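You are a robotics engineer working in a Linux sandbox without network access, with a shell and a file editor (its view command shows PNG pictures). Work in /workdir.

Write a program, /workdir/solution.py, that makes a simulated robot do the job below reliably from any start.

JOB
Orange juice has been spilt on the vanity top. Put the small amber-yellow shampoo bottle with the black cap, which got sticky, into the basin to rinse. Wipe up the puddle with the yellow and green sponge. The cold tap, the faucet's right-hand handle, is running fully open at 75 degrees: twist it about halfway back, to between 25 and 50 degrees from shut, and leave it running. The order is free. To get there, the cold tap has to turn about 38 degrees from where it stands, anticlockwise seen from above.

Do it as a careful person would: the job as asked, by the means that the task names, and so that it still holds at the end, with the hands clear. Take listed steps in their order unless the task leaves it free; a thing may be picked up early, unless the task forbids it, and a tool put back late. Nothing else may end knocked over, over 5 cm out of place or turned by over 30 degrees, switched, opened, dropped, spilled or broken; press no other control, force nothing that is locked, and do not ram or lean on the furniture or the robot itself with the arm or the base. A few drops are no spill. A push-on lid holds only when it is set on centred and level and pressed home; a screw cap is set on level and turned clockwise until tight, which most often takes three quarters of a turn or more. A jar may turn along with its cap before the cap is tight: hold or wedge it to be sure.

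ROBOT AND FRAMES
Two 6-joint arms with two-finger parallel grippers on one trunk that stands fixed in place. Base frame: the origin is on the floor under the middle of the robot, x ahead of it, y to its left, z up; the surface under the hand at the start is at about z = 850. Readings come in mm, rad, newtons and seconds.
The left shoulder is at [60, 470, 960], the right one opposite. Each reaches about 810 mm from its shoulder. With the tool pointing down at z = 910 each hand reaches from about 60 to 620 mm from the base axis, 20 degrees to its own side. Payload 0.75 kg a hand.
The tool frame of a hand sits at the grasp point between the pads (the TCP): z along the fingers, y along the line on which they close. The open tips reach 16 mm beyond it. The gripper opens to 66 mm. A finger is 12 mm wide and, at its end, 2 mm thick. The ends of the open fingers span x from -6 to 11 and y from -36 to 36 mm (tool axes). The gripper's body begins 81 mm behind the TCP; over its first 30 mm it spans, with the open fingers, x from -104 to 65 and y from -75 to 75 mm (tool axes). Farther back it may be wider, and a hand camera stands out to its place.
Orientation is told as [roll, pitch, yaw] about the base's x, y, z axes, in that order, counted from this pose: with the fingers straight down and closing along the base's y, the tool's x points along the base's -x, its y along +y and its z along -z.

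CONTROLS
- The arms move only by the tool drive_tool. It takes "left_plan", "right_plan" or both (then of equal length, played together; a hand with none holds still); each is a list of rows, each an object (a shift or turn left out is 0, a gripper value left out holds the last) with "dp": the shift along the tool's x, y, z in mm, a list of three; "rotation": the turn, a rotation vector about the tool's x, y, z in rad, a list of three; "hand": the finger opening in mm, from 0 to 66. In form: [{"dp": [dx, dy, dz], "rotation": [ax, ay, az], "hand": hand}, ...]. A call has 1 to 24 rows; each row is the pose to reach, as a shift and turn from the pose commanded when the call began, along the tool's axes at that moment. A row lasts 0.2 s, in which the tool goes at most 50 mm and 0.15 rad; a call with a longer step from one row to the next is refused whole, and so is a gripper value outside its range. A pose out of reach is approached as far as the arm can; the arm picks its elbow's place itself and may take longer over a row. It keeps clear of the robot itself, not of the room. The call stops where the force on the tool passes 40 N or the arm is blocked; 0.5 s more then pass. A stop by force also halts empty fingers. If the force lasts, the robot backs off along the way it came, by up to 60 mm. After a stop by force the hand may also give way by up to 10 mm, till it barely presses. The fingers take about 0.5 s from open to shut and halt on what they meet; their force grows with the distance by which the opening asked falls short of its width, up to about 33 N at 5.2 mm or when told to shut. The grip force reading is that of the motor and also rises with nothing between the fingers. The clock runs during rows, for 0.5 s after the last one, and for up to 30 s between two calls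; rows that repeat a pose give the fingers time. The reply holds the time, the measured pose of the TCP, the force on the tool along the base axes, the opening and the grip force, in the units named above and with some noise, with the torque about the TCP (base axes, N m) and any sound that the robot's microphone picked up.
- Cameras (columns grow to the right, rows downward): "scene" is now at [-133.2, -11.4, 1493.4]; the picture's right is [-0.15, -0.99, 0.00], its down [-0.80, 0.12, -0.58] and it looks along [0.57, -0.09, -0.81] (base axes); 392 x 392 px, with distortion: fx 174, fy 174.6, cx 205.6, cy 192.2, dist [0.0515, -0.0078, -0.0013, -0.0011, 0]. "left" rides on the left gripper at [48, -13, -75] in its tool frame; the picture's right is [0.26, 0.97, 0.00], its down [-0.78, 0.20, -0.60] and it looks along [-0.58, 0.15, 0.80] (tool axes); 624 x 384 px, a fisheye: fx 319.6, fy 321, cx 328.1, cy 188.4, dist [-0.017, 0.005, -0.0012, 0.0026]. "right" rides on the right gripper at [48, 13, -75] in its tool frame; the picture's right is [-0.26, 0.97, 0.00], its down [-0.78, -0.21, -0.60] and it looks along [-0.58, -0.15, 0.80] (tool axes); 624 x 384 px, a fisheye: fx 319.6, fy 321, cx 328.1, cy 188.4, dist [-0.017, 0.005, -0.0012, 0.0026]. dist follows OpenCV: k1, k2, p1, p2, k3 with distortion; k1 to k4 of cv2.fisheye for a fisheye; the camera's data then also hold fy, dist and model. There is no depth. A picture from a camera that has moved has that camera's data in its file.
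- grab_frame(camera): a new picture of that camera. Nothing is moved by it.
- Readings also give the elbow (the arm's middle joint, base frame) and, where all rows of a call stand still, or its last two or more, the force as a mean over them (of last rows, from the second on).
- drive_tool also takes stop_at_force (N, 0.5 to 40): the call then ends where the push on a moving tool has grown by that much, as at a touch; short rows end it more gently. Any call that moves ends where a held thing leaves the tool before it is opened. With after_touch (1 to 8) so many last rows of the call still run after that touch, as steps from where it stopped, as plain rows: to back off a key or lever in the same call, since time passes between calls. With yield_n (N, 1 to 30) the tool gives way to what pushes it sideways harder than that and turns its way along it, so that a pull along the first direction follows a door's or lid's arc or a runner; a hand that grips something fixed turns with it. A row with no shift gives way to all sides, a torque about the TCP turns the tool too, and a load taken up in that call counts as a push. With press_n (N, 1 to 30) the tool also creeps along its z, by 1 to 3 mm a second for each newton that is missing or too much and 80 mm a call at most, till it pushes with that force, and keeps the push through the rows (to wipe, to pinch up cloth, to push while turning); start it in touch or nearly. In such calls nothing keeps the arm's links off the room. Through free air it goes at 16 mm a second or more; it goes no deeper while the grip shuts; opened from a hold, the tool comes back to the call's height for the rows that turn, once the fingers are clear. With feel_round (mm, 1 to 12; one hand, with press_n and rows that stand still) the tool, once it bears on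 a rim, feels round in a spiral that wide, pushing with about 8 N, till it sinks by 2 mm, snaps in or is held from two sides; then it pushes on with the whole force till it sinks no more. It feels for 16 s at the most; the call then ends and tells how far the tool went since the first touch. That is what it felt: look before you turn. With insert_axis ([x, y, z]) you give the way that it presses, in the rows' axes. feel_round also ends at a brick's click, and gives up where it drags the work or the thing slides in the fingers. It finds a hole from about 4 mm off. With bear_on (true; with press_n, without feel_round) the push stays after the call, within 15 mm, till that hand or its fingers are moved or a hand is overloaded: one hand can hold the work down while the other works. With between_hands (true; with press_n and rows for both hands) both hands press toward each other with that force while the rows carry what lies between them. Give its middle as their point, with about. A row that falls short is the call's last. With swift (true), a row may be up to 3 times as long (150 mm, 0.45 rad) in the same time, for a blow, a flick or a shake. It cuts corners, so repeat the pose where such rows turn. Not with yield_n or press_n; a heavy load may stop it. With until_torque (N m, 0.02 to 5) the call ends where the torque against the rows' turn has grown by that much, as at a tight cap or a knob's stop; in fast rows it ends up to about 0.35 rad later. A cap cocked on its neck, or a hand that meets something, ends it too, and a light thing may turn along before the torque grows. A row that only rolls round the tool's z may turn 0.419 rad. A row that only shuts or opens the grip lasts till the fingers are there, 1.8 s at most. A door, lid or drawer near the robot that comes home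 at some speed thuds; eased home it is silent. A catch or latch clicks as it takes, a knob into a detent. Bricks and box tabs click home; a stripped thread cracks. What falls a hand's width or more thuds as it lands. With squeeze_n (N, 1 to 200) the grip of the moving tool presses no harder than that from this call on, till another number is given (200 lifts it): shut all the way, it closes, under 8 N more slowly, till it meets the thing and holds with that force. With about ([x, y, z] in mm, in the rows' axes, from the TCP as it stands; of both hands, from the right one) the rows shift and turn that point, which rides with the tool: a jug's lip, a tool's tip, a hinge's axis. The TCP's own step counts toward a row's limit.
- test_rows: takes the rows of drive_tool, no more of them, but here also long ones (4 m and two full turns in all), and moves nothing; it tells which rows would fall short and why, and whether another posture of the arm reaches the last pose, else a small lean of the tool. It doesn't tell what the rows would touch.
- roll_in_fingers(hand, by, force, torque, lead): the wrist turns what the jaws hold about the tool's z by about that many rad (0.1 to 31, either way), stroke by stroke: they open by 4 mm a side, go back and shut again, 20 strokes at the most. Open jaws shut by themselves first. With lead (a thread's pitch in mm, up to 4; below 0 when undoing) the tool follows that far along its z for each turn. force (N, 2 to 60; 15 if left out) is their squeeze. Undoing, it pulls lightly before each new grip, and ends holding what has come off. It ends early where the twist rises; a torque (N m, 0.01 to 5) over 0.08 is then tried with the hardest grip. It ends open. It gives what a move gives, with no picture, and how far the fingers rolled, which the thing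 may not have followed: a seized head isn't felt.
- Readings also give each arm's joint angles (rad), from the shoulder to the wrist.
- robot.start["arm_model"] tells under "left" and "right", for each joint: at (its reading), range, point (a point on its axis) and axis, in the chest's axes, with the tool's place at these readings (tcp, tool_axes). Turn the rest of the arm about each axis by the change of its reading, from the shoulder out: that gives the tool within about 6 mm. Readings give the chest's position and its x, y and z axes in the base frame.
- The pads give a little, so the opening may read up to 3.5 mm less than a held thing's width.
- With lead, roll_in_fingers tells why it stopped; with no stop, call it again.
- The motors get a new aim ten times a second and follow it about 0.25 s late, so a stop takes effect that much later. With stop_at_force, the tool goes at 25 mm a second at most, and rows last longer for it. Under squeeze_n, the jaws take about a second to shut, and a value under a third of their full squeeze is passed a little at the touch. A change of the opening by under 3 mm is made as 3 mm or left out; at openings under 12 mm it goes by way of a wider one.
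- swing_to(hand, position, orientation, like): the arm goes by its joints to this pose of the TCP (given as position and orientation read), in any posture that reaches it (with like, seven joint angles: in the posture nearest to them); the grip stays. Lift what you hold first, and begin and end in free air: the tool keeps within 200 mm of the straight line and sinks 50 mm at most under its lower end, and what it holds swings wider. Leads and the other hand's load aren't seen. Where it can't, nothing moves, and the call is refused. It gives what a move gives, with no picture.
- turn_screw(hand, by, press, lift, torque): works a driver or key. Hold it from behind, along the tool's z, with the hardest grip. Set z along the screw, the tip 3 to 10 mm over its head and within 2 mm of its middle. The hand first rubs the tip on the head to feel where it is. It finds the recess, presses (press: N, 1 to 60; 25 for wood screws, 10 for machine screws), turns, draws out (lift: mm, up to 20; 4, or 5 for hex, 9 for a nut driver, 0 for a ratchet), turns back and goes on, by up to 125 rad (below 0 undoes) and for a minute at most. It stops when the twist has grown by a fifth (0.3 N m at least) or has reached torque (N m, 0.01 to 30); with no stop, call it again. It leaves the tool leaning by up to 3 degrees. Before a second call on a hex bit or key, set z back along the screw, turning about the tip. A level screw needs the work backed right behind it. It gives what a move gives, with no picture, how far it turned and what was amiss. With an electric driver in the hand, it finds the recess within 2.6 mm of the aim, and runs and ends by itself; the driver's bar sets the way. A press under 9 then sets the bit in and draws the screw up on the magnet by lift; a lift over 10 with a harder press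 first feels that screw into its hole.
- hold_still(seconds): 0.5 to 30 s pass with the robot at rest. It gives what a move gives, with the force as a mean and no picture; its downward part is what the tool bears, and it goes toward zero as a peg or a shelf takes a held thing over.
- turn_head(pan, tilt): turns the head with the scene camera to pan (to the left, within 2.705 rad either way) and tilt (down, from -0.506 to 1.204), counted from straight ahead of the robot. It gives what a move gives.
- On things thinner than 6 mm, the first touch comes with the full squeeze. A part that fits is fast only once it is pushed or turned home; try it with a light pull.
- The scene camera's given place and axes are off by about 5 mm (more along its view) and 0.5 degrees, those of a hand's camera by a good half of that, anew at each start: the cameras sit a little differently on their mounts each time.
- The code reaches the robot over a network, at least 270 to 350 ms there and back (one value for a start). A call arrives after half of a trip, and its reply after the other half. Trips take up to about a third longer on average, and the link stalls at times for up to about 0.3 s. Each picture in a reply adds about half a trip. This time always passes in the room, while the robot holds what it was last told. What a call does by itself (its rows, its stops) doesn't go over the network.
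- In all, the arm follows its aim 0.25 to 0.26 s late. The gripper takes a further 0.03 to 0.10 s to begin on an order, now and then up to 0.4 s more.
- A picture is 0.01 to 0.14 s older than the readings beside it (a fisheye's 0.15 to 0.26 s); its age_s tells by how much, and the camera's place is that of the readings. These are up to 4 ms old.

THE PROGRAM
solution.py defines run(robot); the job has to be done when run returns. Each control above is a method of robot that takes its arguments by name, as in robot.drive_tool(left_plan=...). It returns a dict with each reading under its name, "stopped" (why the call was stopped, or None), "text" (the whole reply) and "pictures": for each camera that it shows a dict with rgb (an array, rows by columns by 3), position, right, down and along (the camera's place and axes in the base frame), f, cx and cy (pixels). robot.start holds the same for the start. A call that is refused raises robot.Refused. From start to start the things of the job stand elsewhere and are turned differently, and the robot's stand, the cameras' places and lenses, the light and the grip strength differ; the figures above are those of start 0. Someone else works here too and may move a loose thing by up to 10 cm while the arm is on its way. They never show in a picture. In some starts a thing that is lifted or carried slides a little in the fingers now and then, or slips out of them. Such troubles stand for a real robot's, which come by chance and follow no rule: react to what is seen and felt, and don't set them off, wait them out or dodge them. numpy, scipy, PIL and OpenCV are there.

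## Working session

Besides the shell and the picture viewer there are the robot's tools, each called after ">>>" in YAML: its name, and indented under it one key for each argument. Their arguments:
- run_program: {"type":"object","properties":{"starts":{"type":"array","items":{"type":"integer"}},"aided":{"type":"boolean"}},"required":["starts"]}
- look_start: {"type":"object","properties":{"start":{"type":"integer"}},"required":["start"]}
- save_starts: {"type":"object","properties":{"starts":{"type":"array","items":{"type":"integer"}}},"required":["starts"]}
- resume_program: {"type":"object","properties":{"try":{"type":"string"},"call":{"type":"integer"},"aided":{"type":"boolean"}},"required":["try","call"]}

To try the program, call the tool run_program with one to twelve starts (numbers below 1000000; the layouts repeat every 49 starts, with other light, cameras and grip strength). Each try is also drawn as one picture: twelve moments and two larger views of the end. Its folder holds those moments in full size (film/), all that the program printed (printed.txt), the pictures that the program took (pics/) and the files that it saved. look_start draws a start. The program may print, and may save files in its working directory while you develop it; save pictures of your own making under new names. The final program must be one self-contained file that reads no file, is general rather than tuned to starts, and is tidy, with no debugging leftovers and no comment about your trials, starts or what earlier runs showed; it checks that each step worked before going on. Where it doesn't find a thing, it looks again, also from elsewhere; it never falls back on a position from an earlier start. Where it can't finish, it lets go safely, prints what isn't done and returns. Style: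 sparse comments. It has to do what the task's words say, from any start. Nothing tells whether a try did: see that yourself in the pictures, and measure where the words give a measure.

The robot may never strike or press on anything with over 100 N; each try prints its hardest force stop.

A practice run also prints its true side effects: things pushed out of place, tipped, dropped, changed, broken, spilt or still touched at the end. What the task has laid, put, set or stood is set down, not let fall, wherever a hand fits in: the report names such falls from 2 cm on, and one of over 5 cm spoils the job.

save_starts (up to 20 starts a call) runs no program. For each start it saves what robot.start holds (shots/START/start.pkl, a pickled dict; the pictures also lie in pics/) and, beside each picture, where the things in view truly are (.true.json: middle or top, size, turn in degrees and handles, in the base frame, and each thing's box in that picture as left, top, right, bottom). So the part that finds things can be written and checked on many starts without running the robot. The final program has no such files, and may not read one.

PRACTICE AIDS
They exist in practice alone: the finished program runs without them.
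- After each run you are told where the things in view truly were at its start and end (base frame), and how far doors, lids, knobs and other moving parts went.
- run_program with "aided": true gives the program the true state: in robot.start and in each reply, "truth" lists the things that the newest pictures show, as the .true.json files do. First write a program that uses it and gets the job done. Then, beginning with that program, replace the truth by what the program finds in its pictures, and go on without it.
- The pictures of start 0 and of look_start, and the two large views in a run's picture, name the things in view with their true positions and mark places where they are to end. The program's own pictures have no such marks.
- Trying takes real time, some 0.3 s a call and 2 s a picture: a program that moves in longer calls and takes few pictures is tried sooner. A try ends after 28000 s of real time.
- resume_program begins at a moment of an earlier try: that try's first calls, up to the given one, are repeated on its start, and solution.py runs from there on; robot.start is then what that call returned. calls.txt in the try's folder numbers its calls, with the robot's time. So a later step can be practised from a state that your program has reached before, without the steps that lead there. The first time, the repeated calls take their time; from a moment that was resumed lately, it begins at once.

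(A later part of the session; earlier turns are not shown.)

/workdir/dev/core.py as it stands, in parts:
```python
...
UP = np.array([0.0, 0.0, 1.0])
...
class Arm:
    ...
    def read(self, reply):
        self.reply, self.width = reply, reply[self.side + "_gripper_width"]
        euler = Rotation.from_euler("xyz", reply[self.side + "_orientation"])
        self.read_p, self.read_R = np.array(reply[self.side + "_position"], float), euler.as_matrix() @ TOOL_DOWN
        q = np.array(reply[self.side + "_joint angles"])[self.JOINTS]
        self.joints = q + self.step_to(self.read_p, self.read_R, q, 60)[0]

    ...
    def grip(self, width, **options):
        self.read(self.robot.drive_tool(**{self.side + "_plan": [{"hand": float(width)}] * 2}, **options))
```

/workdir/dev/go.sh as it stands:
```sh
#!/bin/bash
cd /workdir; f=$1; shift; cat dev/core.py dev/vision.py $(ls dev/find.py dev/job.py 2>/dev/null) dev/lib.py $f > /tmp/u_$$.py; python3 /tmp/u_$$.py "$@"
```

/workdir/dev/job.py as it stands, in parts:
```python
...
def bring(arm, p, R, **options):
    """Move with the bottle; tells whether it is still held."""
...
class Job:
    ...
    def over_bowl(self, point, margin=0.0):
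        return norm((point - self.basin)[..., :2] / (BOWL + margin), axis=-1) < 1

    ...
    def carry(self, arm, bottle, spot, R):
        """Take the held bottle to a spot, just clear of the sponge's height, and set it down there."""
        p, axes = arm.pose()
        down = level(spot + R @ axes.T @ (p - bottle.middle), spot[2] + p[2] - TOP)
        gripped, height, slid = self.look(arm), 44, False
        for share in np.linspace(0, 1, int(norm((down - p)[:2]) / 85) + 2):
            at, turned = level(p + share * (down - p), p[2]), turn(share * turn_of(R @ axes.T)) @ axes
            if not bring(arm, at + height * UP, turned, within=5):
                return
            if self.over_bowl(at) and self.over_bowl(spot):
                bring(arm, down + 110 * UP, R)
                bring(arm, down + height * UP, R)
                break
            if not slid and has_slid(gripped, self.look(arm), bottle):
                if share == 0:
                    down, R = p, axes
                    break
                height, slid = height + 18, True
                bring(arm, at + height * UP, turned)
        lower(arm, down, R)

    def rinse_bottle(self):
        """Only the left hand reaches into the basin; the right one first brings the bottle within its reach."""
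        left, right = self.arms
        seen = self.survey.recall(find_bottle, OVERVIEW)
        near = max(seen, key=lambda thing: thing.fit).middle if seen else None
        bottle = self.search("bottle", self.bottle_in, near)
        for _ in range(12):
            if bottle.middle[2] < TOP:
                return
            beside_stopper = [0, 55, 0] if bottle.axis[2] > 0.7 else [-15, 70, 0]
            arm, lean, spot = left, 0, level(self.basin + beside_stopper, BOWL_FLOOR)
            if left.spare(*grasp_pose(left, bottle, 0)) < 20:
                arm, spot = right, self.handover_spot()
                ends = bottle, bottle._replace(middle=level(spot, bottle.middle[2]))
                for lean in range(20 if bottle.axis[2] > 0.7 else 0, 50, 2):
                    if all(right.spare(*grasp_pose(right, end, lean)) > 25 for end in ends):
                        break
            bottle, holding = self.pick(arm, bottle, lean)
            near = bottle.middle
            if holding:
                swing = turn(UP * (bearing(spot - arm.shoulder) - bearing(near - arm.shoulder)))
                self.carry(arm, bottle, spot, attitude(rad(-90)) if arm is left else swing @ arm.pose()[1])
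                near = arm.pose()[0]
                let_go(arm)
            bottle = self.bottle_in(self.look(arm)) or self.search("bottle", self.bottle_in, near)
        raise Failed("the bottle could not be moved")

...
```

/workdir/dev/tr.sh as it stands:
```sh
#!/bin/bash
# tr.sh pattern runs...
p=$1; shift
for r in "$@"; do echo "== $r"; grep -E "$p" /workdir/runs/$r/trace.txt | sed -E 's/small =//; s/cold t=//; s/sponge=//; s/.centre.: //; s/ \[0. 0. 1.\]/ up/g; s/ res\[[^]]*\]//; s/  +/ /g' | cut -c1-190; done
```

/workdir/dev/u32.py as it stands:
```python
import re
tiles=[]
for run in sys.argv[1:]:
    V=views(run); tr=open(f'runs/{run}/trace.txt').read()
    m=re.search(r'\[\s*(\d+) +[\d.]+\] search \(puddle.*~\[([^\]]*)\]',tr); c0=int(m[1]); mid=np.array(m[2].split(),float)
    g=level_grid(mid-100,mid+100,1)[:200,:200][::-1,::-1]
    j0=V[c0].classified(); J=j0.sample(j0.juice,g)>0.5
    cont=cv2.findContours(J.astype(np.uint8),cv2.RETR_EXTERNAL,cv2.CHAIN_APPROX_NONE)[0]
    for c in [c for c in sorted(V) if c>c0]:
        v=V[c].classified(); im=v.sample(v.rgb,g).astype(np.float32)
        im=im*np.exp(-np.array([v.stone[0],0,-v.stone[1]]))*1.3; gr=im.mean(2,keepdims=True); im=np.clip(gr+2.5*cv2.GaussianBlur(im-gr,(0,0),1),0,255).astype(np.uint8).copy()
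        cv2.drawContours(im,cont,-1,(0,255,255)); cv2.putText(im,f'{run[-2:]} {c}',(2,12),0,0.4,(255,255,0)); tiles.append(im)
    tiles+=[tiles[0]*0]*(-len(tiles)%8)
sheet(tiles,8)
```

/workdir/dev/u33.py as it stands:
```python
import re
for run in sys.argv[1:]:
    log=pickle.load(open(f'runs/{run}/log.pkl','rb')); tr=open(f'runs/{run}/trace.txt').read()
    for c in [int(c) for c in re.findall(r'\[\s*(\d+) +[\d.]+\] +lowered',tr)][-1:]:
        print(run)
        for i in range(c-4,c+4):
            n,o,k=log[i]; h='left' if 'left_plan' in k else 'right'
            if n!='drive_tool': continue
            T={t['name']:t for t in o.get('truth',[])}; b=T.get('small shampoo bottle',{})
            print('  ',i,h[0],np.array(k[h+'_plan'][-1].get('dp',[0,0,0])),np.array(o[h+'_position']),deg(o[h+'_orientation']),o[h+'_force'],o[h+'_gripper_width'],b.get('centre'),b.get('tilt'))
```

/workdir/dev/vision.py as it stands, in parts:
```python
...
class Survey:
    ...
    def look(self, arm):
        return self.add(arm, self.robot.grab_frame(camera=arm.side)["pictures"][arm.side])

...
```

```bash
cd /workdir; R="028_start32 028_start33 028_start4 028_start27"; dev/go.sh dev/u33.py $R; dev/tr.sh 'SLID|lowered|STOP' $R;  dev/tr.sh 'hover|juice|rub_over|search' 028_start32 028_start4; dev/go.sh dev/u32.py 028_start32 028_start4
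```

```text
028_start32
   124 l [ 2.1 -1.3  9.2] [505.4 320.4 723.5] [ -1.   -3.1 -86.5] [0.6, -0.3, 4.3] 29.4 [505.0, 323.0, 733.0] 1
   125 l [1.4 0.4 7.2] [503.9 321.6 715.8] [ -1.3  -3.  -85.6] [-7.6, 2.2, 7.4] 29.4 [504.0, 325.0, 725.0] 1
   126 l [-1.2  1.7  7.2] [508.2 320.5 715.6] [ -0.3  -3.3 -86.6] [-13.0, 4.2, 15.8] 29.4 [508.0, 323.0, 725.0] 0
   127 l [ 1.4 -4.4  8. ] [509.1 320.1 715.4] [ -0.2  -3.2 -85.8] [-13.3, 6.1, 22.9] 29.4 [509.0, 323.0, 725.0] 0
   128 l [ -3.8   6.9 -15.1] [509.3 319.9 715.4] [ -0.2  -3.3 -85.9] [-4.2, 2.0, 9.7] 29.4 [509.0, 323.0, 725.0] 0
   129 l [0 0 0] [509.2 319.5 715.3] [ -0.3  -3.5 -85.9] [-4.5, 1.4, 6.4] 41.2 [509.0, 323.0, 725.0] 0
   130 l [0 0 0] [510.4 319.1 715.4] [  0.2  -3.3 -86. ] [3.7, -0.7, 3.7] 66.0 [509.0, 323.0, 725.0] 0
   131 l [ -19.1   -9.4 -276.4] [499.  315.5 971.5] [ -1.2  -4.6 -88.8] [0.2, 0.9, -8.2] 66.0 [509.0, 323.0, 725.0] 0
028_start33
   91 l [1.6 0.6 8.1] [502.6 317.3 719.6] [  0.6   0.5 -86.4] [-8.7, 3.7, 5.4] 29.6 [503.0, 320.0, 728.0] 0
   92 l [ 2.2 -1.1  8. ] [502.9 317.5 716.6] [  0.6   0.6 -86.5] [-14.1, 4.2, 11.7] 29.6 [503.0, 320.0, 725.0] 0
   93 l [ 1.1 -1.8  8. ] [505.1 317.2 716.4] [  0.7   0.6 -86.3] [-15.1, 3.9, 21.5] 29.6 [505.0, 320.0, 725.0] 0
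   94 l [ 2.9 -8.8 10.4] [505.9 317.3 715.8] [  1.    0.7 -86.6] [-7.3, 2.0, 26.2] 29.6 [506.0, 320.0, 725.0] 0
   95 l [ -3.6  10.2 -20.4] [505.8 317.2 715.7] [  1.    0.7 -86.6] [-13.2, 3.1, 8.3] 29.4 [506.0, 320.0, 725.0] 0
   96 l [0 0 0] [503.6 318.2 712.3] [  0.4   1.  -86.7] [-2.7, 1.3, 3.5] 41.5 [506.0, 320.0, 725.0] 0
   97 l [0 0 0] [503.5 318.  712.3] [  0.4   0.9 -86.8] [-7.0, 2.1, 3.4] 66.0 [506.0, 320.0, 725.0] 0
   98 l [   3.9    1.9 -278.6] [503.  319.6 974.4] [  0.4   1.5 -86. ] [-1.9, 1.3, -9.1] 66.0 [506.0, 320.0, 725.0] 0
028_start4
   164 l [1.1 0.9 6.8] [502.8 317.  738. ] [ -1.    1.5 -89.5] [-14.5, 4.0, 4.9] 29.1 [503.0, 323.0, 732.0] 1
   165 l [-0.3  3.3  7.5] [505.6 316.6 731.2] [ -0.5   0.9 -88.9] [-13.3, 3.8, 7.2] 29.1 [506.0, 322.0, 725.0] 1
   166 l [ 0.9 -0.8  8.3] [509.3 315.9 731.2] [  0.5   0.7 -88.2] [-6.8, 1.0, 15.3] 29.1 [509.0, 322.0, 725.0] 2
   167 l [ 0.5 -4.9  8.1] [510.2 315.1 730.3] [  0.6   0.6 -89.3] [-15.7, 5.8, 20.3] 29.1 [510.0, 321.0, 725.0] 0
   168 l [ -2.7   8.1 -14.9] [510.7 314.9 730.4] [  0.7   0.6 -89.4] [-4.0, 1.5, 8.9] 29.1 [511.0, 321.0, 725.0] 0
   169 l [0 0 0] [511.3 314.6 730.5] [  0.8   0.5 -89.5] [7.8, -2.3, -0.6] 41.1 [511.0, 321.0, 725.0] 0
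   170 l [0 0 0] [511.8 314.4 730.5] [  1.    0.5 -89.5] [8.0, -1.9, -0.6] 66.0 [511.0, 321.0, 725.0] 0
   171 l [   5.2   -0.6 -261.9] [504.4 318.3 970.7] [  0.9   0.8 -88.8] [1.7, -0.1, -7.1] 66.0 [511.0, 321.0, 725.0] 0
028_start27
   83 l [-0.4  0.3  8. ] [503.8 321.1 720. ] [ -1.7  -0.2 -90. ] [-9.5, 2.9, 5.6] 29.6 [503.0, 322.0, 729.0] 0
   84 l [-0.6 -1.   8. ] [505.4 321.3 715.8] [ -1.7   0.  -90. ] [-13.8, 5.5, 10.5] 29.6 [505.0, 322.0, 725.0] 0
   85 l [-1.  -4.7  9.1] [506.6 319.8 715.5] [ -1.4  -0.3 -89.9] [-14.3, 6.5, 18.9] 29.6 [506.0, 321.0, 725.0] 0
   86 l [ 2.2 -4.9  8.8] [507.4 319.5 715.4] [ -1.3  -0.5 -90.3] [-11.4, 5.2, 24.0] 29.6 [507.0, 320.0, 725.0] 0
   87 l [ -2.6   8.6 -18.9] [507.  319.4 715.3] [ -1.5  -0.4 -90.3] [-9.6, 3.9, 6.0] 29.6 [506.0, 320.0, 725.0] 0
   88 l [0 0 0] [507.2 319.9 715.2] [ -1.4  -0.3 -90.4] [7.0, -1.0, 0.4] 41.7 [506.0, 321.0, 725.0] 0
   89 l [0 0 0] [506.7 320.  715.3] [ -1.5  -0.2 -90.4] [-7.2, 2.9, 1.6] 65.5 [506.0, 321.0, 725.0] 0
   90 l [  -1.8   -9.9 -277.1] [502.1 319.6 970.8] [ -1.8  -0.5 -91. ] [0.3, 0.2, -8.1] 65.5 [506.0, 321.0, 725.0] 0
== 028_start32
[ 49 86.5] SLID
[ 53 93.0] lowered [ 1.3 0.9 34.4] [10.8, 10.7, 7.2] w 29.0 {[433.0, -166.0, 894.0], 'tilt': 7}
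[ 83 138.0] lowered [1.5 1.1 3.4] [-0.1, -0.1, 4.6] w 29.4 {[315.0, 72.0, 893.0], 'tilt': 0}
[ 98 166.5] SLID
[101 171.4] lowered [ 1. -1.4 43.9] [6.7, -14.0, 7.1] w 29.4 {[313.0, 71.0, 893.0], 'tilt': 1}
[128 212.0] lowered [ 5. -1.8 -1.6] [-4.2, 2.0, 9.7] w 29.4 {[509.0, 323.0, 725.0], 'tilt': 0}
== 028_start33
[ 66 110.7] lowered [ 0.5 1.7 -0.4] [-1.8, -4.5, 2.9] w 29.6 {[312.0, 77.0, 893.0], 'tilt': 0}
[ 95 158.7] lowered [ 4.7 -1.2 1.4] [-13.2, 3.1, 8.3] w 29.4 {[506.0, 320.0, 725.0], 'tilt': 0}
== 028_start4
[ 62 106.0] lowered [0.5 1. 4.4] [9.1, 20.8, 10.5] w 29.1 {[316.0, 77.0, 893.0], 'tilt': 0}
[ 79 134.6] SLID
[ 85 143.6] lowered [ 1.6 -0.2 20. ] [-7.4, 12.3, -3.9] w 29.1 {[318.0, 77.0, 893.0], 'tilt': 1}
[ 97 161.1] SLID
[105 172.7] lowered [ 1.5 -2.3 10.4] [-9.9, 12.2, -2.5] w 29.1 {[320.0, 76.0, 893.0], 'tilt': 0}
[118 191.5] SLID
[124 200.6] lowered [ 2.3 -1.2 24. ] [3.9, -4.2, 7.0] w 29.1 {[320.0, 76.0, 893.0], 'tilt': 2}
[136 219.8] SLID
[141 227.7] lowered [ 0.8 -1.2 27.3] [1.2, 1.7, 1.7] w 29.1 {[320.0, 77.0, 893.0], 'tilt': 0}
[155 249.3] SLID
[168 269.3] lowered [ 5.6 -2. 12.8] [-4.0, 1.5, 8.9] w 29.1 {[511.0, 321.0, 725.0], 'tilt': 0}
== 028_start27
[ 59 104.0] lowered [1.7 1.8 3. ] [1.1, 0.0, 8.6] w 29.2 {[319.0, 81.0, 893.0], 'tilt': 0}
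[ 87 152.2] lowered [ 4. -1.8 -0.4] [-9.6, 3.9, 6.0] w 29.6 {[506.0, 320.0, 725.0], 'tilt': 0}
== 028_start32
[ 41 71.8] search (bottle [ 439.9 -158.8 894. ]) -> T([ 439.6 -157.1 894. ] up 0.90) {[431.0, -163.0, 893.0], 'tilt': 0}
[132 218.5] juice ()
[132 218.5] juice (arr(4647, 3)~[ 557.9 -145.7 850. ])
[132 218.5] juice (arr(4500, 3)~[ 557.6 -145. 850. ])
[132 218.5] juice ()
[132 218.5] juice (arr(4526, 3)~[ 557.5 -144.8 850. ])
[132 218.5] juice (arr(4533, 3)~[ 557.2 -145.2 850. ])
[136 229.9] juice (arr(4534, 3)~[ 557.6 -145. 850. ])
[136 229.9] search (puddle [ 557.9 -145.7 850. ]) -> arr(4534, 3)~[ 557.6 -145. 850. ] {[509.0, 323.0, 725.0], 'tilt': 0}
[140 237.0] hover ([595.9 -43.5 850. ]) -> T([595.7 -44.9 850. ] [1. 0.03 0. ] 0.94) {[590.0, -53.0, 866.0], 'top_z': 882.0}
[147 247.1] hover ([617.6 -90.7 850. ]) -> T([ 617.5 -103.1 850. ] [ 1. -0.06 0. ] 0.91) {[611.0, -111.0, 866.0], 'top_z': 882.0}
[155 260.4] hover ([494.9 -93.9 850. ]) -> T([487. -95.3 850. ] [0.99 0.12 0. ] 0.88) {[480.0, -102.0, 866.0], 'top_z': 882.0}
[163 273.5] hover ([ 617.9 -102.4 850. ]) -> T([ 617.8 -114.9 850. ] [ 1. -0.01 0. ] 0.93) {[612.0, -123.0, 866.0], 'top_z': 882.0}
[172 288.1] hover ([ 495.6 -117.4 850. ]) -> T([ 486.8 -116.9 850. ] [0.99 0.1 0. ] 0.87) {[480.0, -123.0, 866.0], 'top_z': 882.0}
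[180 301.1] hover ([ 618.5 -125.9 850. ]) -> T([ 616.8 -132.5 850. ] [ 1. -0.03 0. ] 0.93) {[610.0, -140.0, 866.0], 'top_z': 882.0}
[188 314.7] hover ([ 496.2 -140.8 850. ]) -> T([ 488.8 -142.6 850. ] [0.99 0.14 0. ] 0.83) {[482.0, -149.0, 866.0], 'top_z': 882.0}
[196 327.9] hover ([ 619.1 -149.4 850. ]) -> T([ 618.9 -155.5 850. ] [1. 0.02 0. ] 0.94) {[612.0, -163.0, 866.0], 'top_z': 882.0}
[203 340.1] hover ([ 496.8 -164.3 850. ]) -> T([ 488.4 -166.5 850. ] [0.99 0.12 0. ] 0.81) {[481.0, -173.0, 866.0], 'top_z': 882.0}
[211 353.2] hover ([ 619.7 -172.9 850. ]) -> T([ 616.7 -177.7 850. ] [1. 0. 0.] 0.92) {[610.0, -185.0, 866.0], 'top_z': 882.0}
[220 367.1] hover ([ 497.1 -176.1 850. ]) -> T([ 489. -177.5 850. ] [0.99 0.12 0. ] 0.83) {[482.0, -184.0, 866.0], 'top_z': 882.0}
[220 367.1] rub_over (T([595.7 -44.9 850. ] [1. 0.03 0. ] 0.94) arr(4534, 3)~[ 557.6 -145. 850. ]) -> T([ 489. -177.5 850. ] [0.99 0.12 0. ] 0.83) 
[227 378.4] hover ([ 545.5 -102.9 850. ]) -> T([ 541.7 -103.8 850. ] [0.99 0.17 0. ] 0.90) {[536.0, -110.0, 866.0], 'top_z': 882.0}
[235 391.4] hover ([602.1 -28.2 850. ]) -> T([592.1 -30.9 850. ] [0.97 0.23 0. ] 0.93) {[587.0, -38.0, 866.0], 'top_z': 882.0}
[240 400.8] juice ()
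[242 404.3] juice ()
== 028_start4
[ 36 65.8] search (bottle [ 354. -175.6 894. ]) -> T([ 354.7 -175. 894. ] up 0.91) {[352.0, -176.0, 893.0], 'tilt': 0}
[172 276.5] juice ()
[172 276.5] juice (arr(4482, 3)~[ 551.1 -151.8 850. ])
[172 276.5] juice (arr(4404, 3)~[ 551.5 -151.8 850. ])
[172 276.5] juice ()
[172 276.5] juice (arr(4463, 3)~[ 551.4 -151.7 850. ])
[172 276.5] juice (arr(4373, 3)~[ 551.1 -151.6 850. ])
[176 288.3] juice (arr(4482, 3)~[ 551.2 -151.7 850. ])
[176 288.3] search (puddle [ 551.1 -151.8 850. ]) -> arr(4482, 3)~[ 551.2 -151.7 850. ] {[511.0, 321.0, 725.0], 'tilt': 0}
[180 295.0] hover ([402.3 -52.7 850. ]) -> T([402.6 -56. 850. ] [0.13 0.99 0. ] 0.92) {[401.0, -56.0, 866.0], 'top_z': 882.0}
[187 306.6] hover ([504.7 -83.2 850. ]) -> T([501.3 -89.4 850. ] [0.3 0.95 0. ] 0.88) {[500.0, -89.0, 866.0], 'top_z': 882.0}
[194 318.2] hover ([ 489.3 -204.5 850. ]) -> T([ 484.4 -208.8 850. ] [0.44 0.9 0. ] 0.85) {[484.0, -209.0, 866.0], 'top_z': 882.0}
[201 329.9] hover ([516.5 -84.7 850. ]) -> T([505.3 -84.9 850. ] [0.31 0.95 0. ] 0.89) {[504.0, -85.0, 866.0], 'top_z': 882.0}
[208 341.5] hover ([ 512.8 -207.4 850. ]) -> T([ 510.2 -215.3 850. ] [0.48 0.88 0. ] 0.89) {[510.0, -216.0, 866.0], 'top_z': 882.0}
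[215 353.6] hover ([539.9 -87.6 850. ]) -> T([528.4 -85.7 850. ] [0.33 0.94 0. ] 0.88) {[527.0, -85.0, 866.0], 'top_z': 882.0}
[223 366.8] hover ([ 536.2 -210.4 850. ]) -> T([ 529.9 -217.3 850. ] [0.5 0.87 0. ] 0.88) {[529.0, -218.0, 866.0], 'top_z': 882.0}
[231 379.7] hover ([563.4 -90.6 850. ]) -> T([555.9 -92. 850. ] [0.37 0.93 0. ] 0.89) {[555.0, -92.0, 866.0], 'top_z': 882.0}
[239 392.9] hover ([ 559.7 -213.4 850. ]) -> T([ 554.6 -222. 850. ] [0.53 0.85 0. ] 0.86) {[554.0, -222.0, 866.0], 'top_z': 882.0}
[246 404.7] hover ([586.8 -93.6 850. ]) -> T([580.3 -92.2 850. ] [0.41 0.91 0. ] 0.90) {[580.0, -92.0, 866.0], 'top_z': 882.0}
[253 416.8] hover ([ 571.4 -214.9 850. ]) -> T([ 566.7 -222.6 850. ] [0.56 0.83 0. ] 0.88) {[566.0, -223.0, 866.0], 'top_z': 882.0}
[253 416.8] rub_over (T([402.6 -56. 850. ] [0.13 0.99 0. ] 0.92) arr(4482, 3)~[ 551.2 -151.7 850. ]) -> T([ 566.7 -222.6 850. ] [0.56 0.83 0. ] 0.88) 
[261 429.5] hover ([ 484.7 -139.3 850. ]) -> T([ 476.8 -143.4 850. ] [0.37 0.93 0. ] 0.85) {[476.0, -144.0, 866.0], 'top_z': 882.0}
[269 441.4] hover ([402.6 -56. 850. ]) -> T([393.7 -62. 850. ] [0.14 0.99 0. ] 0.84) {[392.0, -62.0, 866.0], 'top_z': 882.0}
[274 449.8] juice ()
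[276 452.7] juice ()
```

View /tmp/m.png

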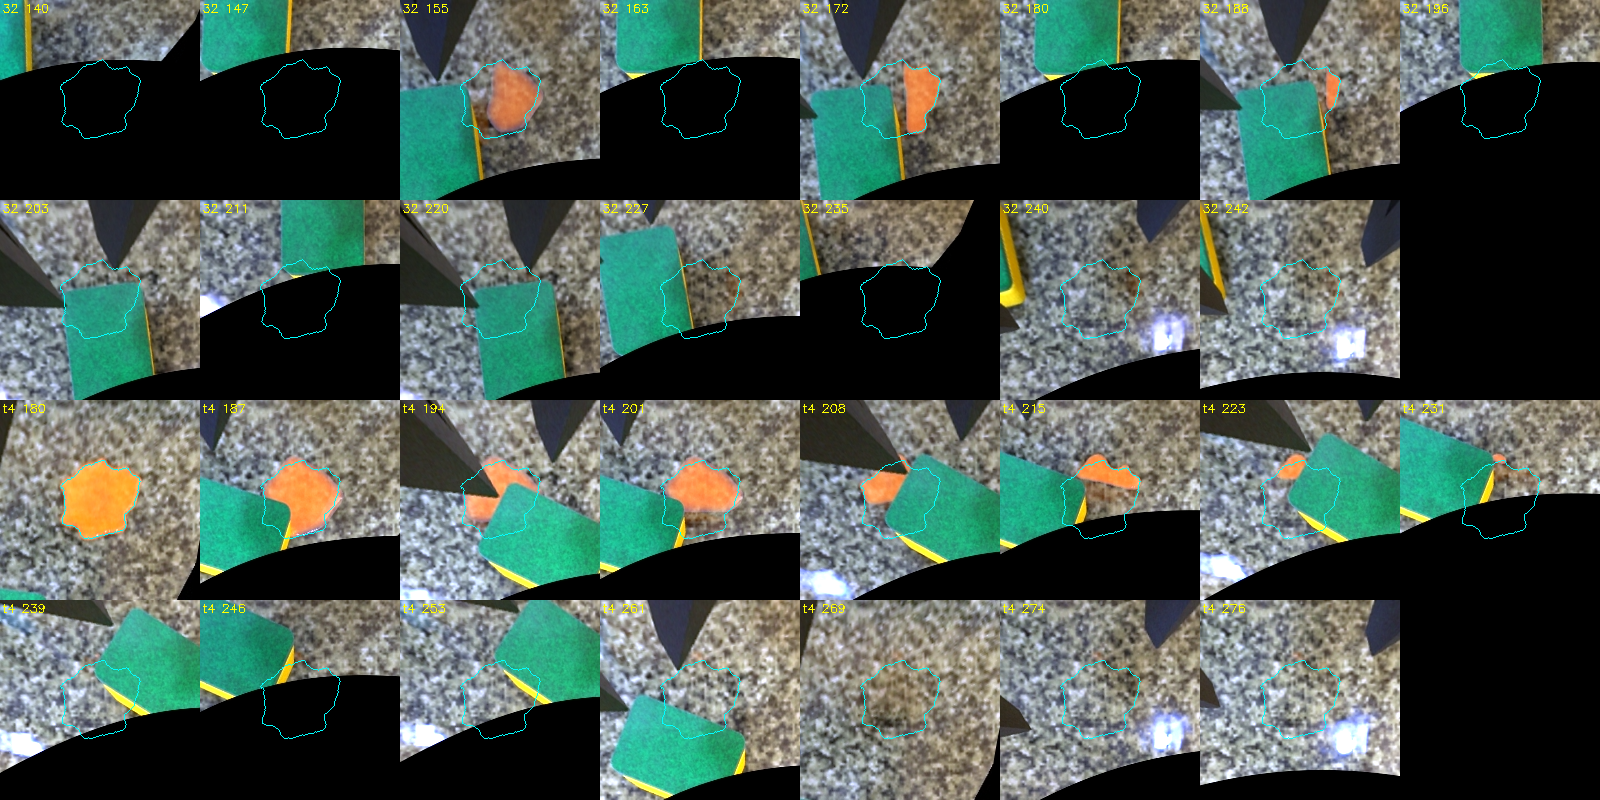

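```bash
cd /workdir && python3 - <<'EOF'
for r in('026_start33','028_start33'):
    L=[l.split() for l in open(f'runs/{r}/calls.txt')]; t=[0]+[float(l[1]) for l in L]
    print(r,' '.join('%s:%s'%(l[0],'G\n' if l[3]=='grab_frame' else '%.1f'%(t[i+1]-t[i])) for i,l in enumerate(L)).replace('\n',' |'))
s=open('dev/job.py').read()
old='''                if share == 0:
                    down, R = p, axes
                    break
                height, slid = height + 18, True
                bring(arm, at + height * UP, turned)
'''
new='''                height, slid = height + 18 * (share > 0), True
                bring(arm, at + height * UP, turned)
                if share == 0 or self.over_bowl(spot):
                    down, R = p, axes
                    bring(arm, down + height * UP, R)
                    break
'''
assert old in s; s=s.replace(old,new)
s=s.replace('''"""Take the held bottle to a spot, just clear of the sponge's height, and set it down there."""''','''"""Take the held bottle low over the top to a spot and set it down; if it slides, back for a new grip."""''')
s=s.replace("        for _ in range(12):\n            if bottle.middle","        for _ in range(20):\n            if bottle.middle")
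open('dev/job.py','w').write(s)
EOF
```

```text
026_start33 1:4.0 2:G | 3:2.5 4:G | 5:3.1 6:G | 7:3.2 8:G | 9:3.4 10:2.4 11:G | 12:2.6 13:G | 14:3.1 15:G | 16:3.6 17:1.5 18:1.0 19:G | 20:2.2 21:1.0 22:1.1 23:1.0 24:1.0 25:1.5 26:1.6 27:1.5 28:1.7 29:1.2 30:1.5 31:1.8 32:1.3 33:3.1 34:G | 35:3.0 36:G | 37:3.4 38:G | 39:6.1 40:2.5 41:G | 42:3.6 43:G | 44:4.4 45:1.9 46:G | 47:2.2 48:G | 49:2.7 50:G | 51:2.5 52:G | 53:2.6 54:G | 55:2.6 56:G | 57:2.1 58:1.3 59:1.2 60:1.2 61:1.2 62:1.3 63:1.2 64:1.7 65:1.4 66:2.1 67:G | 68:2.7 69:4.7 70:3.3 71:1.2 72:1.1 73:G | 74:3.9 75:1.7 76:G | 77:2.2 78:1.0 79:G | 80:2.5 81:G | 82:2.6 83:2.7 84:1.6 85:1.3 86:1.2 87:1.3 88:1.2 89:1.2 90:1.3 91:1.3 92:1.2 93:1.5 94:1.0 95:3.7 96:G | 97:2.7 98:4.5 99:3.2 100:G | 101:2.5 102:2.1 103:1.4 104:G | 105:2.7 106:1.4 107:1.0 108:1.1 109:2.1 110:1.3 111:1.4 112:G | 113:2.7 114:1.6 115:1.1 116:1.0 117:3.1 118:1.2 119:1.5 120:G | 121:2.5 122:1.9 123:1.0 124:1.0 125:3.2 126:1.3 127:1.6 128:G | 129:2.7 130:1.6 131:1.1 132:1.0 133:3.0 134:1.3 135:1.4 136:G | 137:2.7 138:1.6 139:1.1 140:3.1 141:1.2 142:1.6 143:G | 144:2.4 145:1.7 146:1.0 147:3.1 148:1.3 149:1.4 150:G | 151:2.7 152:1.6 153:1.1 154:3.1 155:1.3 156:1.7 157:G | 158:2.4 159:1.7 160:1.0 161:3.1 162:1.2 163:1.5 164:G | 165:2.7 166:1.7 167:1.0 168:1.2 169:3.0 170:1.3 171:1.7 172:G | 173:2.8 174:1.6 175:1.1 176:1.0 177:3.1 178:1.2 179:1.4 180:G | 181:2.5 182:1.7 183:1.0 184:1.1 185:2.6 186:1.3 187:1.5 188:G | 189:2.6 190:1.7 191:1.0 192:1.1 193:2.4 194:1.3 195:1.4 196:G | 197:3.4 198:1.4 199:2.1 200:1.2 201:G | 202:2.7 203:G | 204:2.5 205:3.5
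028_start33 1:4.0 2:G | 3:2.4 4:G | 5:3.3 6:G | 7:3.4 8:G | 9:3.6 10:2.5 11:G | 12:3.1 13:G | 14:3.7 15:G | 16:3.5 17:1.4 18:1.1 19:G | 20:2.3 21:1.1 22:1.1 23:1.0 24:1.0 25:1.3 26:1.7 27:1.4 28:1.4 29:1.3 30:1.5 31:1.8 32:1.1 33:3.0 34:G | 35:2.9 36:G | 37:3.2 38:G | 39:6.0 40:2.5 41:G | 42:3.6 43:G | 44:4.7 45:1.5 46:G | 47:2.0 48:1.1 49:G | 50:2.7 51:G | 52:3.2 53:G | 54:2.7 55:G | 56:2.7 57:G | 58:2.5 59:1.3 60:1.2 61:1.3 62:1.2 63:1.3 64:1.2 65:1.3 66:1.0 67:1.4 68:1.7 69:1.8 70:G | 71:2.7 72:4.7 73:3.4 74:1.2 75:G | 76:3.9 77:1.5 78:G | 79:2.3 80:1.0 81:G | 82:2.6 83:G | 84:2.5 85:2.7 86:1.7 87:1.2 88:1.3 89:1.2 90:1.4 91:1.2 92:1.3 93:1.2 94:1.3 95:1.0 96:1.3 97:1.4 98:3.6 99:G | 100:3.5 101:4.5 102:3.2 103:G | 104:2.7 105:2.1 106:1.5 107:G | 108:3.1 109:1.5 110:1.0 111:1.0 112:2.1 113:1.2 114:1.5 115:G | 116:3.0 117:1.7 118:1.0 119:3.1 120:1.3 121:1.4 122:G | 123:3.0 124:1.6 125:1.1 126:3.1 127:1.2 128:1.7 129:G | 130:2.6 131:1.6 132:1.1 133:3.0 134:1.3 135:1.4 136:G | 137:2.9 138:1.7 139:1.0 140:1.1 141:3.0 142:1.3 143:1.7 144:G | 145:3.1 146:1.6 147:1.0 148:3.1 149:1.3 150:1.4 151:G | 152:2.6 153:1.7 154:1.0 155:1.1 156:3.0 157:1.3 158:1.4 159:G | 160:2.8 161:1.4 162:1.3 163:3.0 164:1.2 165:1.5 166:G | 167:2.9 168:1.6 169:1.1 170:1.0 171:3.1 172:1.2 173:1.7 174:G | 175:2.5 176:1.5 177:1.0 178:1.1 179:3.0 180:1.5 181:1.4 182:G | 183:2.9 184:1.8 185:1.0 186:1.1 187:2.6 188:1.3 189:1.4 190:G | 191:2.8 192:1.7 193:1.0 194:1.1 195:2.6 196:1.2 197:1.6 198:G | 199:3.4 200:1.5 201:2.0 202:1.3 203:G | 204:3.0 205:G | 206:2.9 207:3.5
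```

```bash
cd /workdir && cat dev/mk.sh && dev/mk.sh && python3 -m py_compile solution.py && wc -l solution.py && awk 'length>120' solution.py | wc -l && sed -n 1,330p solution.py
```

```text
#!/bin/bash
cd /workdir; cat ${1:+dev/head.py} dev/core.py dev/vision.py dev/find.py dev/job.py "$@" > solution.py; python3 -c "import ast;ast.parse(open('solution.py').read())"; wc -l solution.py
960 solution.py
960 solution.py
0
"""Turn the cold tap halfway down, put the shampoo bottle into the basin and wipe up the juice."""

from collections import namedtuple
from copy import copy

import cv2
import numpy as np
from scipy.optimize import least_squares
from scipy.spatial.transform import Rotation

rad, deg = np.radians, np.degrees
norm = np.linalg.norm
UP = np.array([0.0, 0.0, 1.0])
TOOL_DOWN = np.diag([-1.0, 1.0, -1.0])
LEVER = np.array([1, 1, 1, 200, 200, 200.0])
TOP = 850.0
SPONGE = np.array([96.0, 66.0])
BOWL = np.array([160.0, 200.0])
BOWL_FLOOR = 682.0

Thing = namedtuple("Thing", "middle axis fit")


def turn(vector):
    return cv2.Rodrigues(np.asarray(vector, float))[0]


def turn_of(matrix):
    return Rotation.from_matrix(matrix).as_rotvec()


def heading(angle):
    return np.array([np.cos(angle), np.sin(angle), 0.0])


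def attitude(yaw, lean=0.0):
    """Tool axes: fingers down, leaning toward yaw about their closing line."""
    return turn(UP * yaw) @ turn([0, -lean, 0]) @ TOOL_DOWN


class Arm:
    """Kinematics and friction-compensated motion of one arm. Poses are true ones, as far as calibrated."""

    JOINTS = [0, 1, 3, 4, 5, 6]
    STICTION = np.array([4.0, 15.0, 6.0, 3.0, 4.0, 4.0]) * 1e-3
    DROOP = np.array([0.0, -0.012, 0.0, 0.0, 0.0, 0.0])

    def __init__(self, robot, side):
        self.robot, self.side = robot, side
        model = robot.start["arm_model"][side]
        chest = np.array(robot.start["chest position"], float)
        self.zero, axes, points = (np.array(model[key], float)[self.JOINTS] for key in ("at", "axis", "point"))
        self.axes = axes / norm(axes, axis=1, keepdims=True)
        self.points = points + chest
        self.tcp = np.array(model["tcp"]) + chest
        self.tool_axes = Rotation.from_matrix(np.array(model["tool_axes"]).T).as_matrix()
        self.shoulder = self.points[1]
        self.slack, self.strain, self.offset = np.zeros((3, 6))
        self.shift, self.twist = np.zeros(3), np.eye(3)
        self.read(robot.start)

    def read(self, reply):
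        self.reply, self.width = reply, reply[self.side + "_gripper_width"]
        euler = Rotation.from_euler("xyz", reply[self.side + "_orientation"])
        self.read_p, self.read_R = np.array(reply[self.side + "_position"], float), euler.as_matrix() @ TOOL_DOWN
        q = np.array(reply[self.side + "_joint angles"])[self.JOINTS]
        self.joints = q + self.step_to(self.read_p, self.read_R, q, 60)[0]

    def forward(self, q):
        R, t, axes, points = np.eye(3), np.zeros(3), [], []
        for axis, point, angle in zip(self.axes, self.points, q - self.zero):
            axes.append(R @ axis)
            points.append(R @ point + t)
            step = turn(axis * angle)
            R, t = R @ step, t + R @ (point - step @ point)
        p, axes = R @ self.tcp + t, np.array(axes)
        return p, R @ self.tool_axes, np.vstack([np.cross(axes, p - np.array(points)).T, axes.T])

    def step_to(self, p, R, q, damping):
        at, axes, J = self.forward(q)
        error, J = LEVER * np.r_[p - at, turn_of(R @ axes.T)], LEVER[:, None] * J
        return np.linalg.solve(J.T @ J + damping ** 2 * np.eye(6), J.T @ error), norm(error)

    def inverse(self, p, R, q):
        p, R, q = p - self.shift, self.twist.T @ R, q + self.offset
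        for _ in range(40):
            step, error = self.step_to(p, R, q, 2)
            if error < 0.02:
                break
            q = q + step * min(1.0, 0.3 / np.abs(step).max())
            q[2] = max(q[2], 0.25)
        return q - self.offset

    def pose(self):
        p, R, _ = self.forward(self.joints + self.offset)
        return p + self.shift, self.twist @ R

    def spare(self, p, R):
        """How much farther the wrist could reach at this pose."""
        return 597 - norm(p - 200 * R[:, 2] - self.shoulder)

    def send(self, commands, **options):
        """Take the joints' command from the first of these through the others."""
        (p0, R0, _), *poses = (self.forward(command + self.DROOP) for command in commands)
        rows = [{"dp": (R0.T @ (p - p0)).tolist(), "rotation": turn_of(R0.T @ R).tolist()} for p, R, _ in poses]
        self.read(self.robot.drive_tool(**{self.side + "_plan": rows}, **options))

    def drive(self, aims, **options):
        """Pass through joint aims; each joint's command leads by its stiction in the way that it moves."""
        start, slack = self.joints, self.slack
        commands = [start + self.STICTION * slack]
        for last, aim in zip([start, *aims], aims):
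            slack = np.clip(slack + (aim - last) / (0.15 * self.STICTION + 0.001), -1, 1)
            commands.append(aim + self.STICTION * slack)
        self.send(commands, **options)
        moved, lead = self.joints - start, commands[-1] - self.joints
        sliding = (np.abs(moved) > 0.004) & (moved * slack > 0) & (np.abs(slack) > 0.9)
        self.slack = np.where(sliding, slack, np.clip(lead / self.STICTION, -1, 1))
        self.strain = np.zeros(6) if self.reply["stopped"] else self.strain + lead - self.STICTION * self.slack
        return self.reply["stopped"]

    def ease_off(self):
        """Take back the part of the command that the joints could not follow."""
        self.send([self.joints + self.strain, self.joints])

    def follow(self, poses, step=21.0, **options):
        """Go through poses in straight lines; tells why it was stopped, if it was."""
        aims, q, (p0, R0) = [], self.joints, self.pose()
        for p, R in poses:
            twist = turn_of(R0.T @ R)
            n = int(max(1, np.ceil(norm(p - p0) / step), np.ceil(norm(twist) / 0.08)))
            for k in range(1, n + 1):
                aim = self.inverse(p0 + (p - p0) * k / n, R0 @ turn(twist * k / n), q)
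                (pa, Ra, _), (pb, Rb, _) = self.forward(q), self.forward(aim)
                parts = 1 + int(max(norm(pb - pa) / 22, norm(turn_of(Ra.T @ Rb)) / 0.085))
                aims += list(np.linspace(q, aim, parts + 1)[1:])
                q = aim
            p0, R0 = p, R
        for part in np.array_split(aims, -(-len(aims) // 24)):
            stopped = self.drive(part, **options)
            if stopped:
                return stopped
        return None

    def go(self, p, R, step=21.0, within=None, **options):
        stopped = self.follow([(p, R)], step, **options)
        for _ in range(4 if within else 0):
            if stopped or norm(self.pose()[0] - p) < within:
                break
            stopped = self.follow([(p, R)])
        return stopped

    def grip(self, width, **options):
        self.read(self.robot.drive_tool(**{self.side + "_plan": [{"hand": float(width)}] * 2}, **options))


class View:
    """A hand camera's picture with its fisheye lens and its pose."""

    def __init__(self, picture):
        self.rgb = np.ascontiguousarray(picture["rgb"])
        self.gray = cv2.cvtColor(self.rgb, cv2.COLOR_RGB2GRAY)
        self.p = np.array(picture["position"], float)
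        self.R = Rotation.from_matrix(np.array([picture[k] for k in ("right", "down", "along")]).T).as_matrix()
        self.K = np.array([[picture["f"], 0, picture["cx"]], [0, picture["fy"], picture["cy"]], [0, 0, 1.0]])
        self.dist = np.array(picture["dist"], float)

    def pixels(self, points):
        return self.lens((np.asarray(points, float) - self.p) @ self.R)

    def lens(self, local):
        x, y, z = np.moveaxis(local, -1, 0)
        r = np.hypot(x, y) + 1e-9
        angle = np.arctan2(r, z)
        gain = angle * np.polyval(np.r_[self.dist[::-1], 1], angle ** 2) / r
        return np.stack([x * gain * self.K[0, 0] + self.K[0, 2], y * gain * self.K[1, 1] + self.K[1, 2]], -1)

    def rays(self, pixels):
        pixels = np.asarray(pixels, float).reshape(-1, 1, 2)
        flat = cv2.fisheye.undistortPoints(pixels, self.K, self.dist).reshape(-1, 2)
        rays = np.c_[flat, np.ones(len(flat))] @ self.R.T
        return rays / norm(rays, axis=1, keepdims=True)

    def on_level(self, pixels, z):
        rays = self.rays(pixels)
        return self.p + rays * ((z - self.p[2]) / np.minimum(rays[:, 2:], -1e-3))

    def sample(self, image, points):
        return lookup(image, self.pixels(points))

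    def classified(self):
        """A copy with masks of the colours that matter, judged against the stone's own colour."""
        view = copy(self)
        red, warm, light = np.moveaxis(tint(cv2.GaussianBlur(self.rgb, (0, 0), 1)) - self.stone, -1, 0)
        view.red, view.warm, view.light = red, warm, light
        view.green = mask((red < -0.2) & (warm > -0.16))
        yellow = (warm > 0.42) & (red > 0) & (red < 0.15 + 0.35 * warm)
        patches = cv2.connectedComponents(cv2.dilate(np.uint8(yellow + view.green), np.ones((9, 9))))[1]
        by_sponge = np.isin(patches, patches[view.green > 0])
        view.amber = mask(yellow & ((red > 0.07 + 0.16 * warm) | ~by_sponge))
        view.tan = mask((red + warm > -0.05) & (red > 0.06))
        view.juice = mask((red > 0.16) & (warm > 0) & (warm < 0.45) & (light > -0.15))
        view.white = mask((warm < -0.04) & (red > -0.2) & (light > 0.2), 5)
        view.body = np.maximum(view.amber, mask((light > -0.1) & (warm < 0.42)) * 0.8)
        view.lit_body = np.maximum(view.amber, mask(cv2.GaussianBlur(light, (0, 0), 2) > 0.4, 5))
        view.cap = mask((light < 0.15) & (red > 0.04 + 0.3 * warm) & (warm < 0.3))
        shade = mask((cv2.GaussianBlur(light, (0, 0), 1.5) < -0.6) & (view.green + view.amber == 0), 13)
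        view.clear = cv2.erode(1 - shade, np.ones((9, 9)), borderValue=0)
        return view


def tint(rgb):
    red, green, blue = np.moveaxis(np.log(rgb.astype(np.float32) + 6), -1, 0)
    return np.stack([red - green, green - blue, green], -1)


def mask(condition, size=3):
    return cv2.morphologyEx(condition.astype(np.float32), cv2.MORPH_OPEN, np.ones((size, size)))


def blobs(image, least):
    """Index arrays (row, column) of an image's connected patches, largest first."""
    _, labels, stats, _ = cv2.connectedComponentsWithStats((image > 0.5).astype(np.uint8))
    order = 1 + np.argsort(-stats[1:, cv2.CC_STAT_AREA])
    return [np.argwhere(labels == i) for i in order[:12] if stats[i, cv2.CC_STAT_AREA] >= least]


def lookup(image, pixels, mode=cv2.INTER_LINEAR):
    """Values of an image at an array of pixels; zero outside it."""
    flat = np.clip(pixels, -9, 9999).astype(np.float32).reshape(-1, 2)
    padded = np.resize(flat, (-(-len(flat) // 512), 512, 2))
    values = cv2.remap(image, padded, None, mode).reshape((-1,) + image.shape[2:])
    return values[:len(flat)].reshape(pixels.shape[:-1] + image.shape[2:])


def level_grid(low, high, step, z=TOP):
    x, y = np.meshgrid(np.arange(low[0], high[0], step), np.arange(low[1], high[1], step), indexing="ij")
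    return np.stack([x, y, np.full(x.shape, z)], -1)


def mount_offset(views, offset, axes):
    """Where a hand camera sits in its tool frame, from the outline of the open fingertips."""
    shade = np.mean([np.log(view.gray.astype(np.float32) + 20) for view in views], 0)
    edges = [((-11, 35.5, -9), (-2.1, 33.1, 16)),
             ((-2.1, 33.1, 16), (7.5, 33.1, 16)),
             ((7.5, 35.4, 16), (13, 45.1, -9))]
    points, normals = [], []
    for side in (-1, 1):
        inside = views[0].lens((np.array([0, 36 * side, 0]) - offset) @ axes)
        for a, b in edges:
            edge = np.linspace(a, b, 20)[2:-2] * [1, side, 1]
            pixels = views[0].lens((edge - offset) @ axes)
            normal = (pixels[-1] - pixels[0])[::-1] * [1, -1]
            normal *= np.sign(normal @ (pixels.mean(0) - inside)) / norm(normal)
            points.append(edge)
            normals.append(np.tile(normal, (len(edge), 1)))
    points, normals = np.vstack(points), np.vstack(normals)
    for step, count, blur in ((1.5, 6, 3.0), (0.5, 4, 1.5), (0.2, 3, 1.0)):
        tries = offset + step * (np.indices((2 * count + 1,) * 3).reshape(3, -1).T - count)
        pixels = views[0].lens((points - tries[:, None]) @ axes)
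        soft = cv2.GaussianBlur(shade, (0, 0), blur)
        contrast = lookup(soft, pixels + normals * blur) - lookup(soft, pixels - normals * blur)
        offset = tries[np.argmax(contrast.mean(1))]
    return offset


OFFSET_SPREAD = rad([2, 1, 1, 4, 1.5, 1.5])
PLAY = np.array([1.2, 1.2, 1.2, 0.004, 0.004, 0.004])


class Survey:
    """Finds the true pose of each hand picture, and the arms' joint offsets, by matching the grain of the stone."""

    def __init__(self, robot, arms):
        self.robot, self.arms = robot, arms
        self.views, self.links = [], []
        self.sift = cv2.SIFT_create(2000, contrastThreshold=0.025)
        for arm in arms:
            view = View(robot.start["pictures"][arm.side])
            arm.lens_axes = arm.read_R.T @ view.R
            arm.lens_given = arm.lens_place = arm.read_R.T @ (view.p - arm.read_p)
            arm.stone = np.array([0.02, 0.2, 4.6], np.float32)
        for arm in arms:
            self.add(arm, robot.start["pictures"][arm.side])

    def look(self, arm):
        return self.add(arm, self.robot.grab_frame(camera=arm.side)["pictures"][arm.side])

    def add(self, arm, picture):
        view = View(picture)
        view.arm, view.width, view.joints = arm, arm.width, arm.joints
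        self.place(view, *arm.pose())
        self.describe(view)
        others = sorted((v for v in self.views if v.matched or not self.links),
                        key=lambda v: norm(v.p - view.p) + 250 * norm(v.R[:, 2] - view.R[:, 2]))
        links = [link for link in (self.match(view, other) for other in others[:5]) if link]
        self.views.append(view)
        self.links += links
        view.matched = bool(links)
        for link in links:
            link[1].matched = True
        if links:
            self.adjust(*((self.views, self.links) if len(self.views) < 8 else ([view], links)))
            spots = view.lens(np.vstack([link[2] for link in links]))
            arm.stone = np.median(tint(lookup(cv2.blur(view.rgb, (7, 7)), spots)), 0)
        view.stone = arm.stone
        return view.classified()

    def recall(self, finder, which):
        """What the finder sees in a slice of the pictures taken so far."""
        found = (finder(view.classified()) for view in self.views[which])
        return [thing for thing in found if thing is not None]

    @staticmethod
    def place(view, p, R):
        view.tool_p, view.tool_R = p, R
        view.p, view.R = p + R @ view.arm.lens_place, R @ view.arm.lens_axes

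    def describe(self, view):
        height = max(view.p[2] - TOP, 40)
        step, span = max(0.7, height / 250), min(520, 2 * height + 110)
        low = np.maximum(view.p[:2] - span, [150, -900])
        grid = level_grid(low, np.maximum(np.minimum(view.p[:2] + span, [765, 900]), low + 50), step)
        pixels = view.pixels(grid)
        inside = cv2.erode(lookup(np.ones_like(view.gray), pixels), np.ones((9, 9)))
        keys, view.marks = self.sift.detectAndCompute(lookup(view.gray, pixels, cv2.INTER_CUBIC), inside)
        spots = low + step * np.array([key.pt[::-1] for key in keys]).reshape(-1, 2)
        local = (np.c_[spots, np.full(len(spots), TOP)] - view.p) @ view.R
        view.mark_rays = local / norm(local, axis=1, keepdims=True)
```

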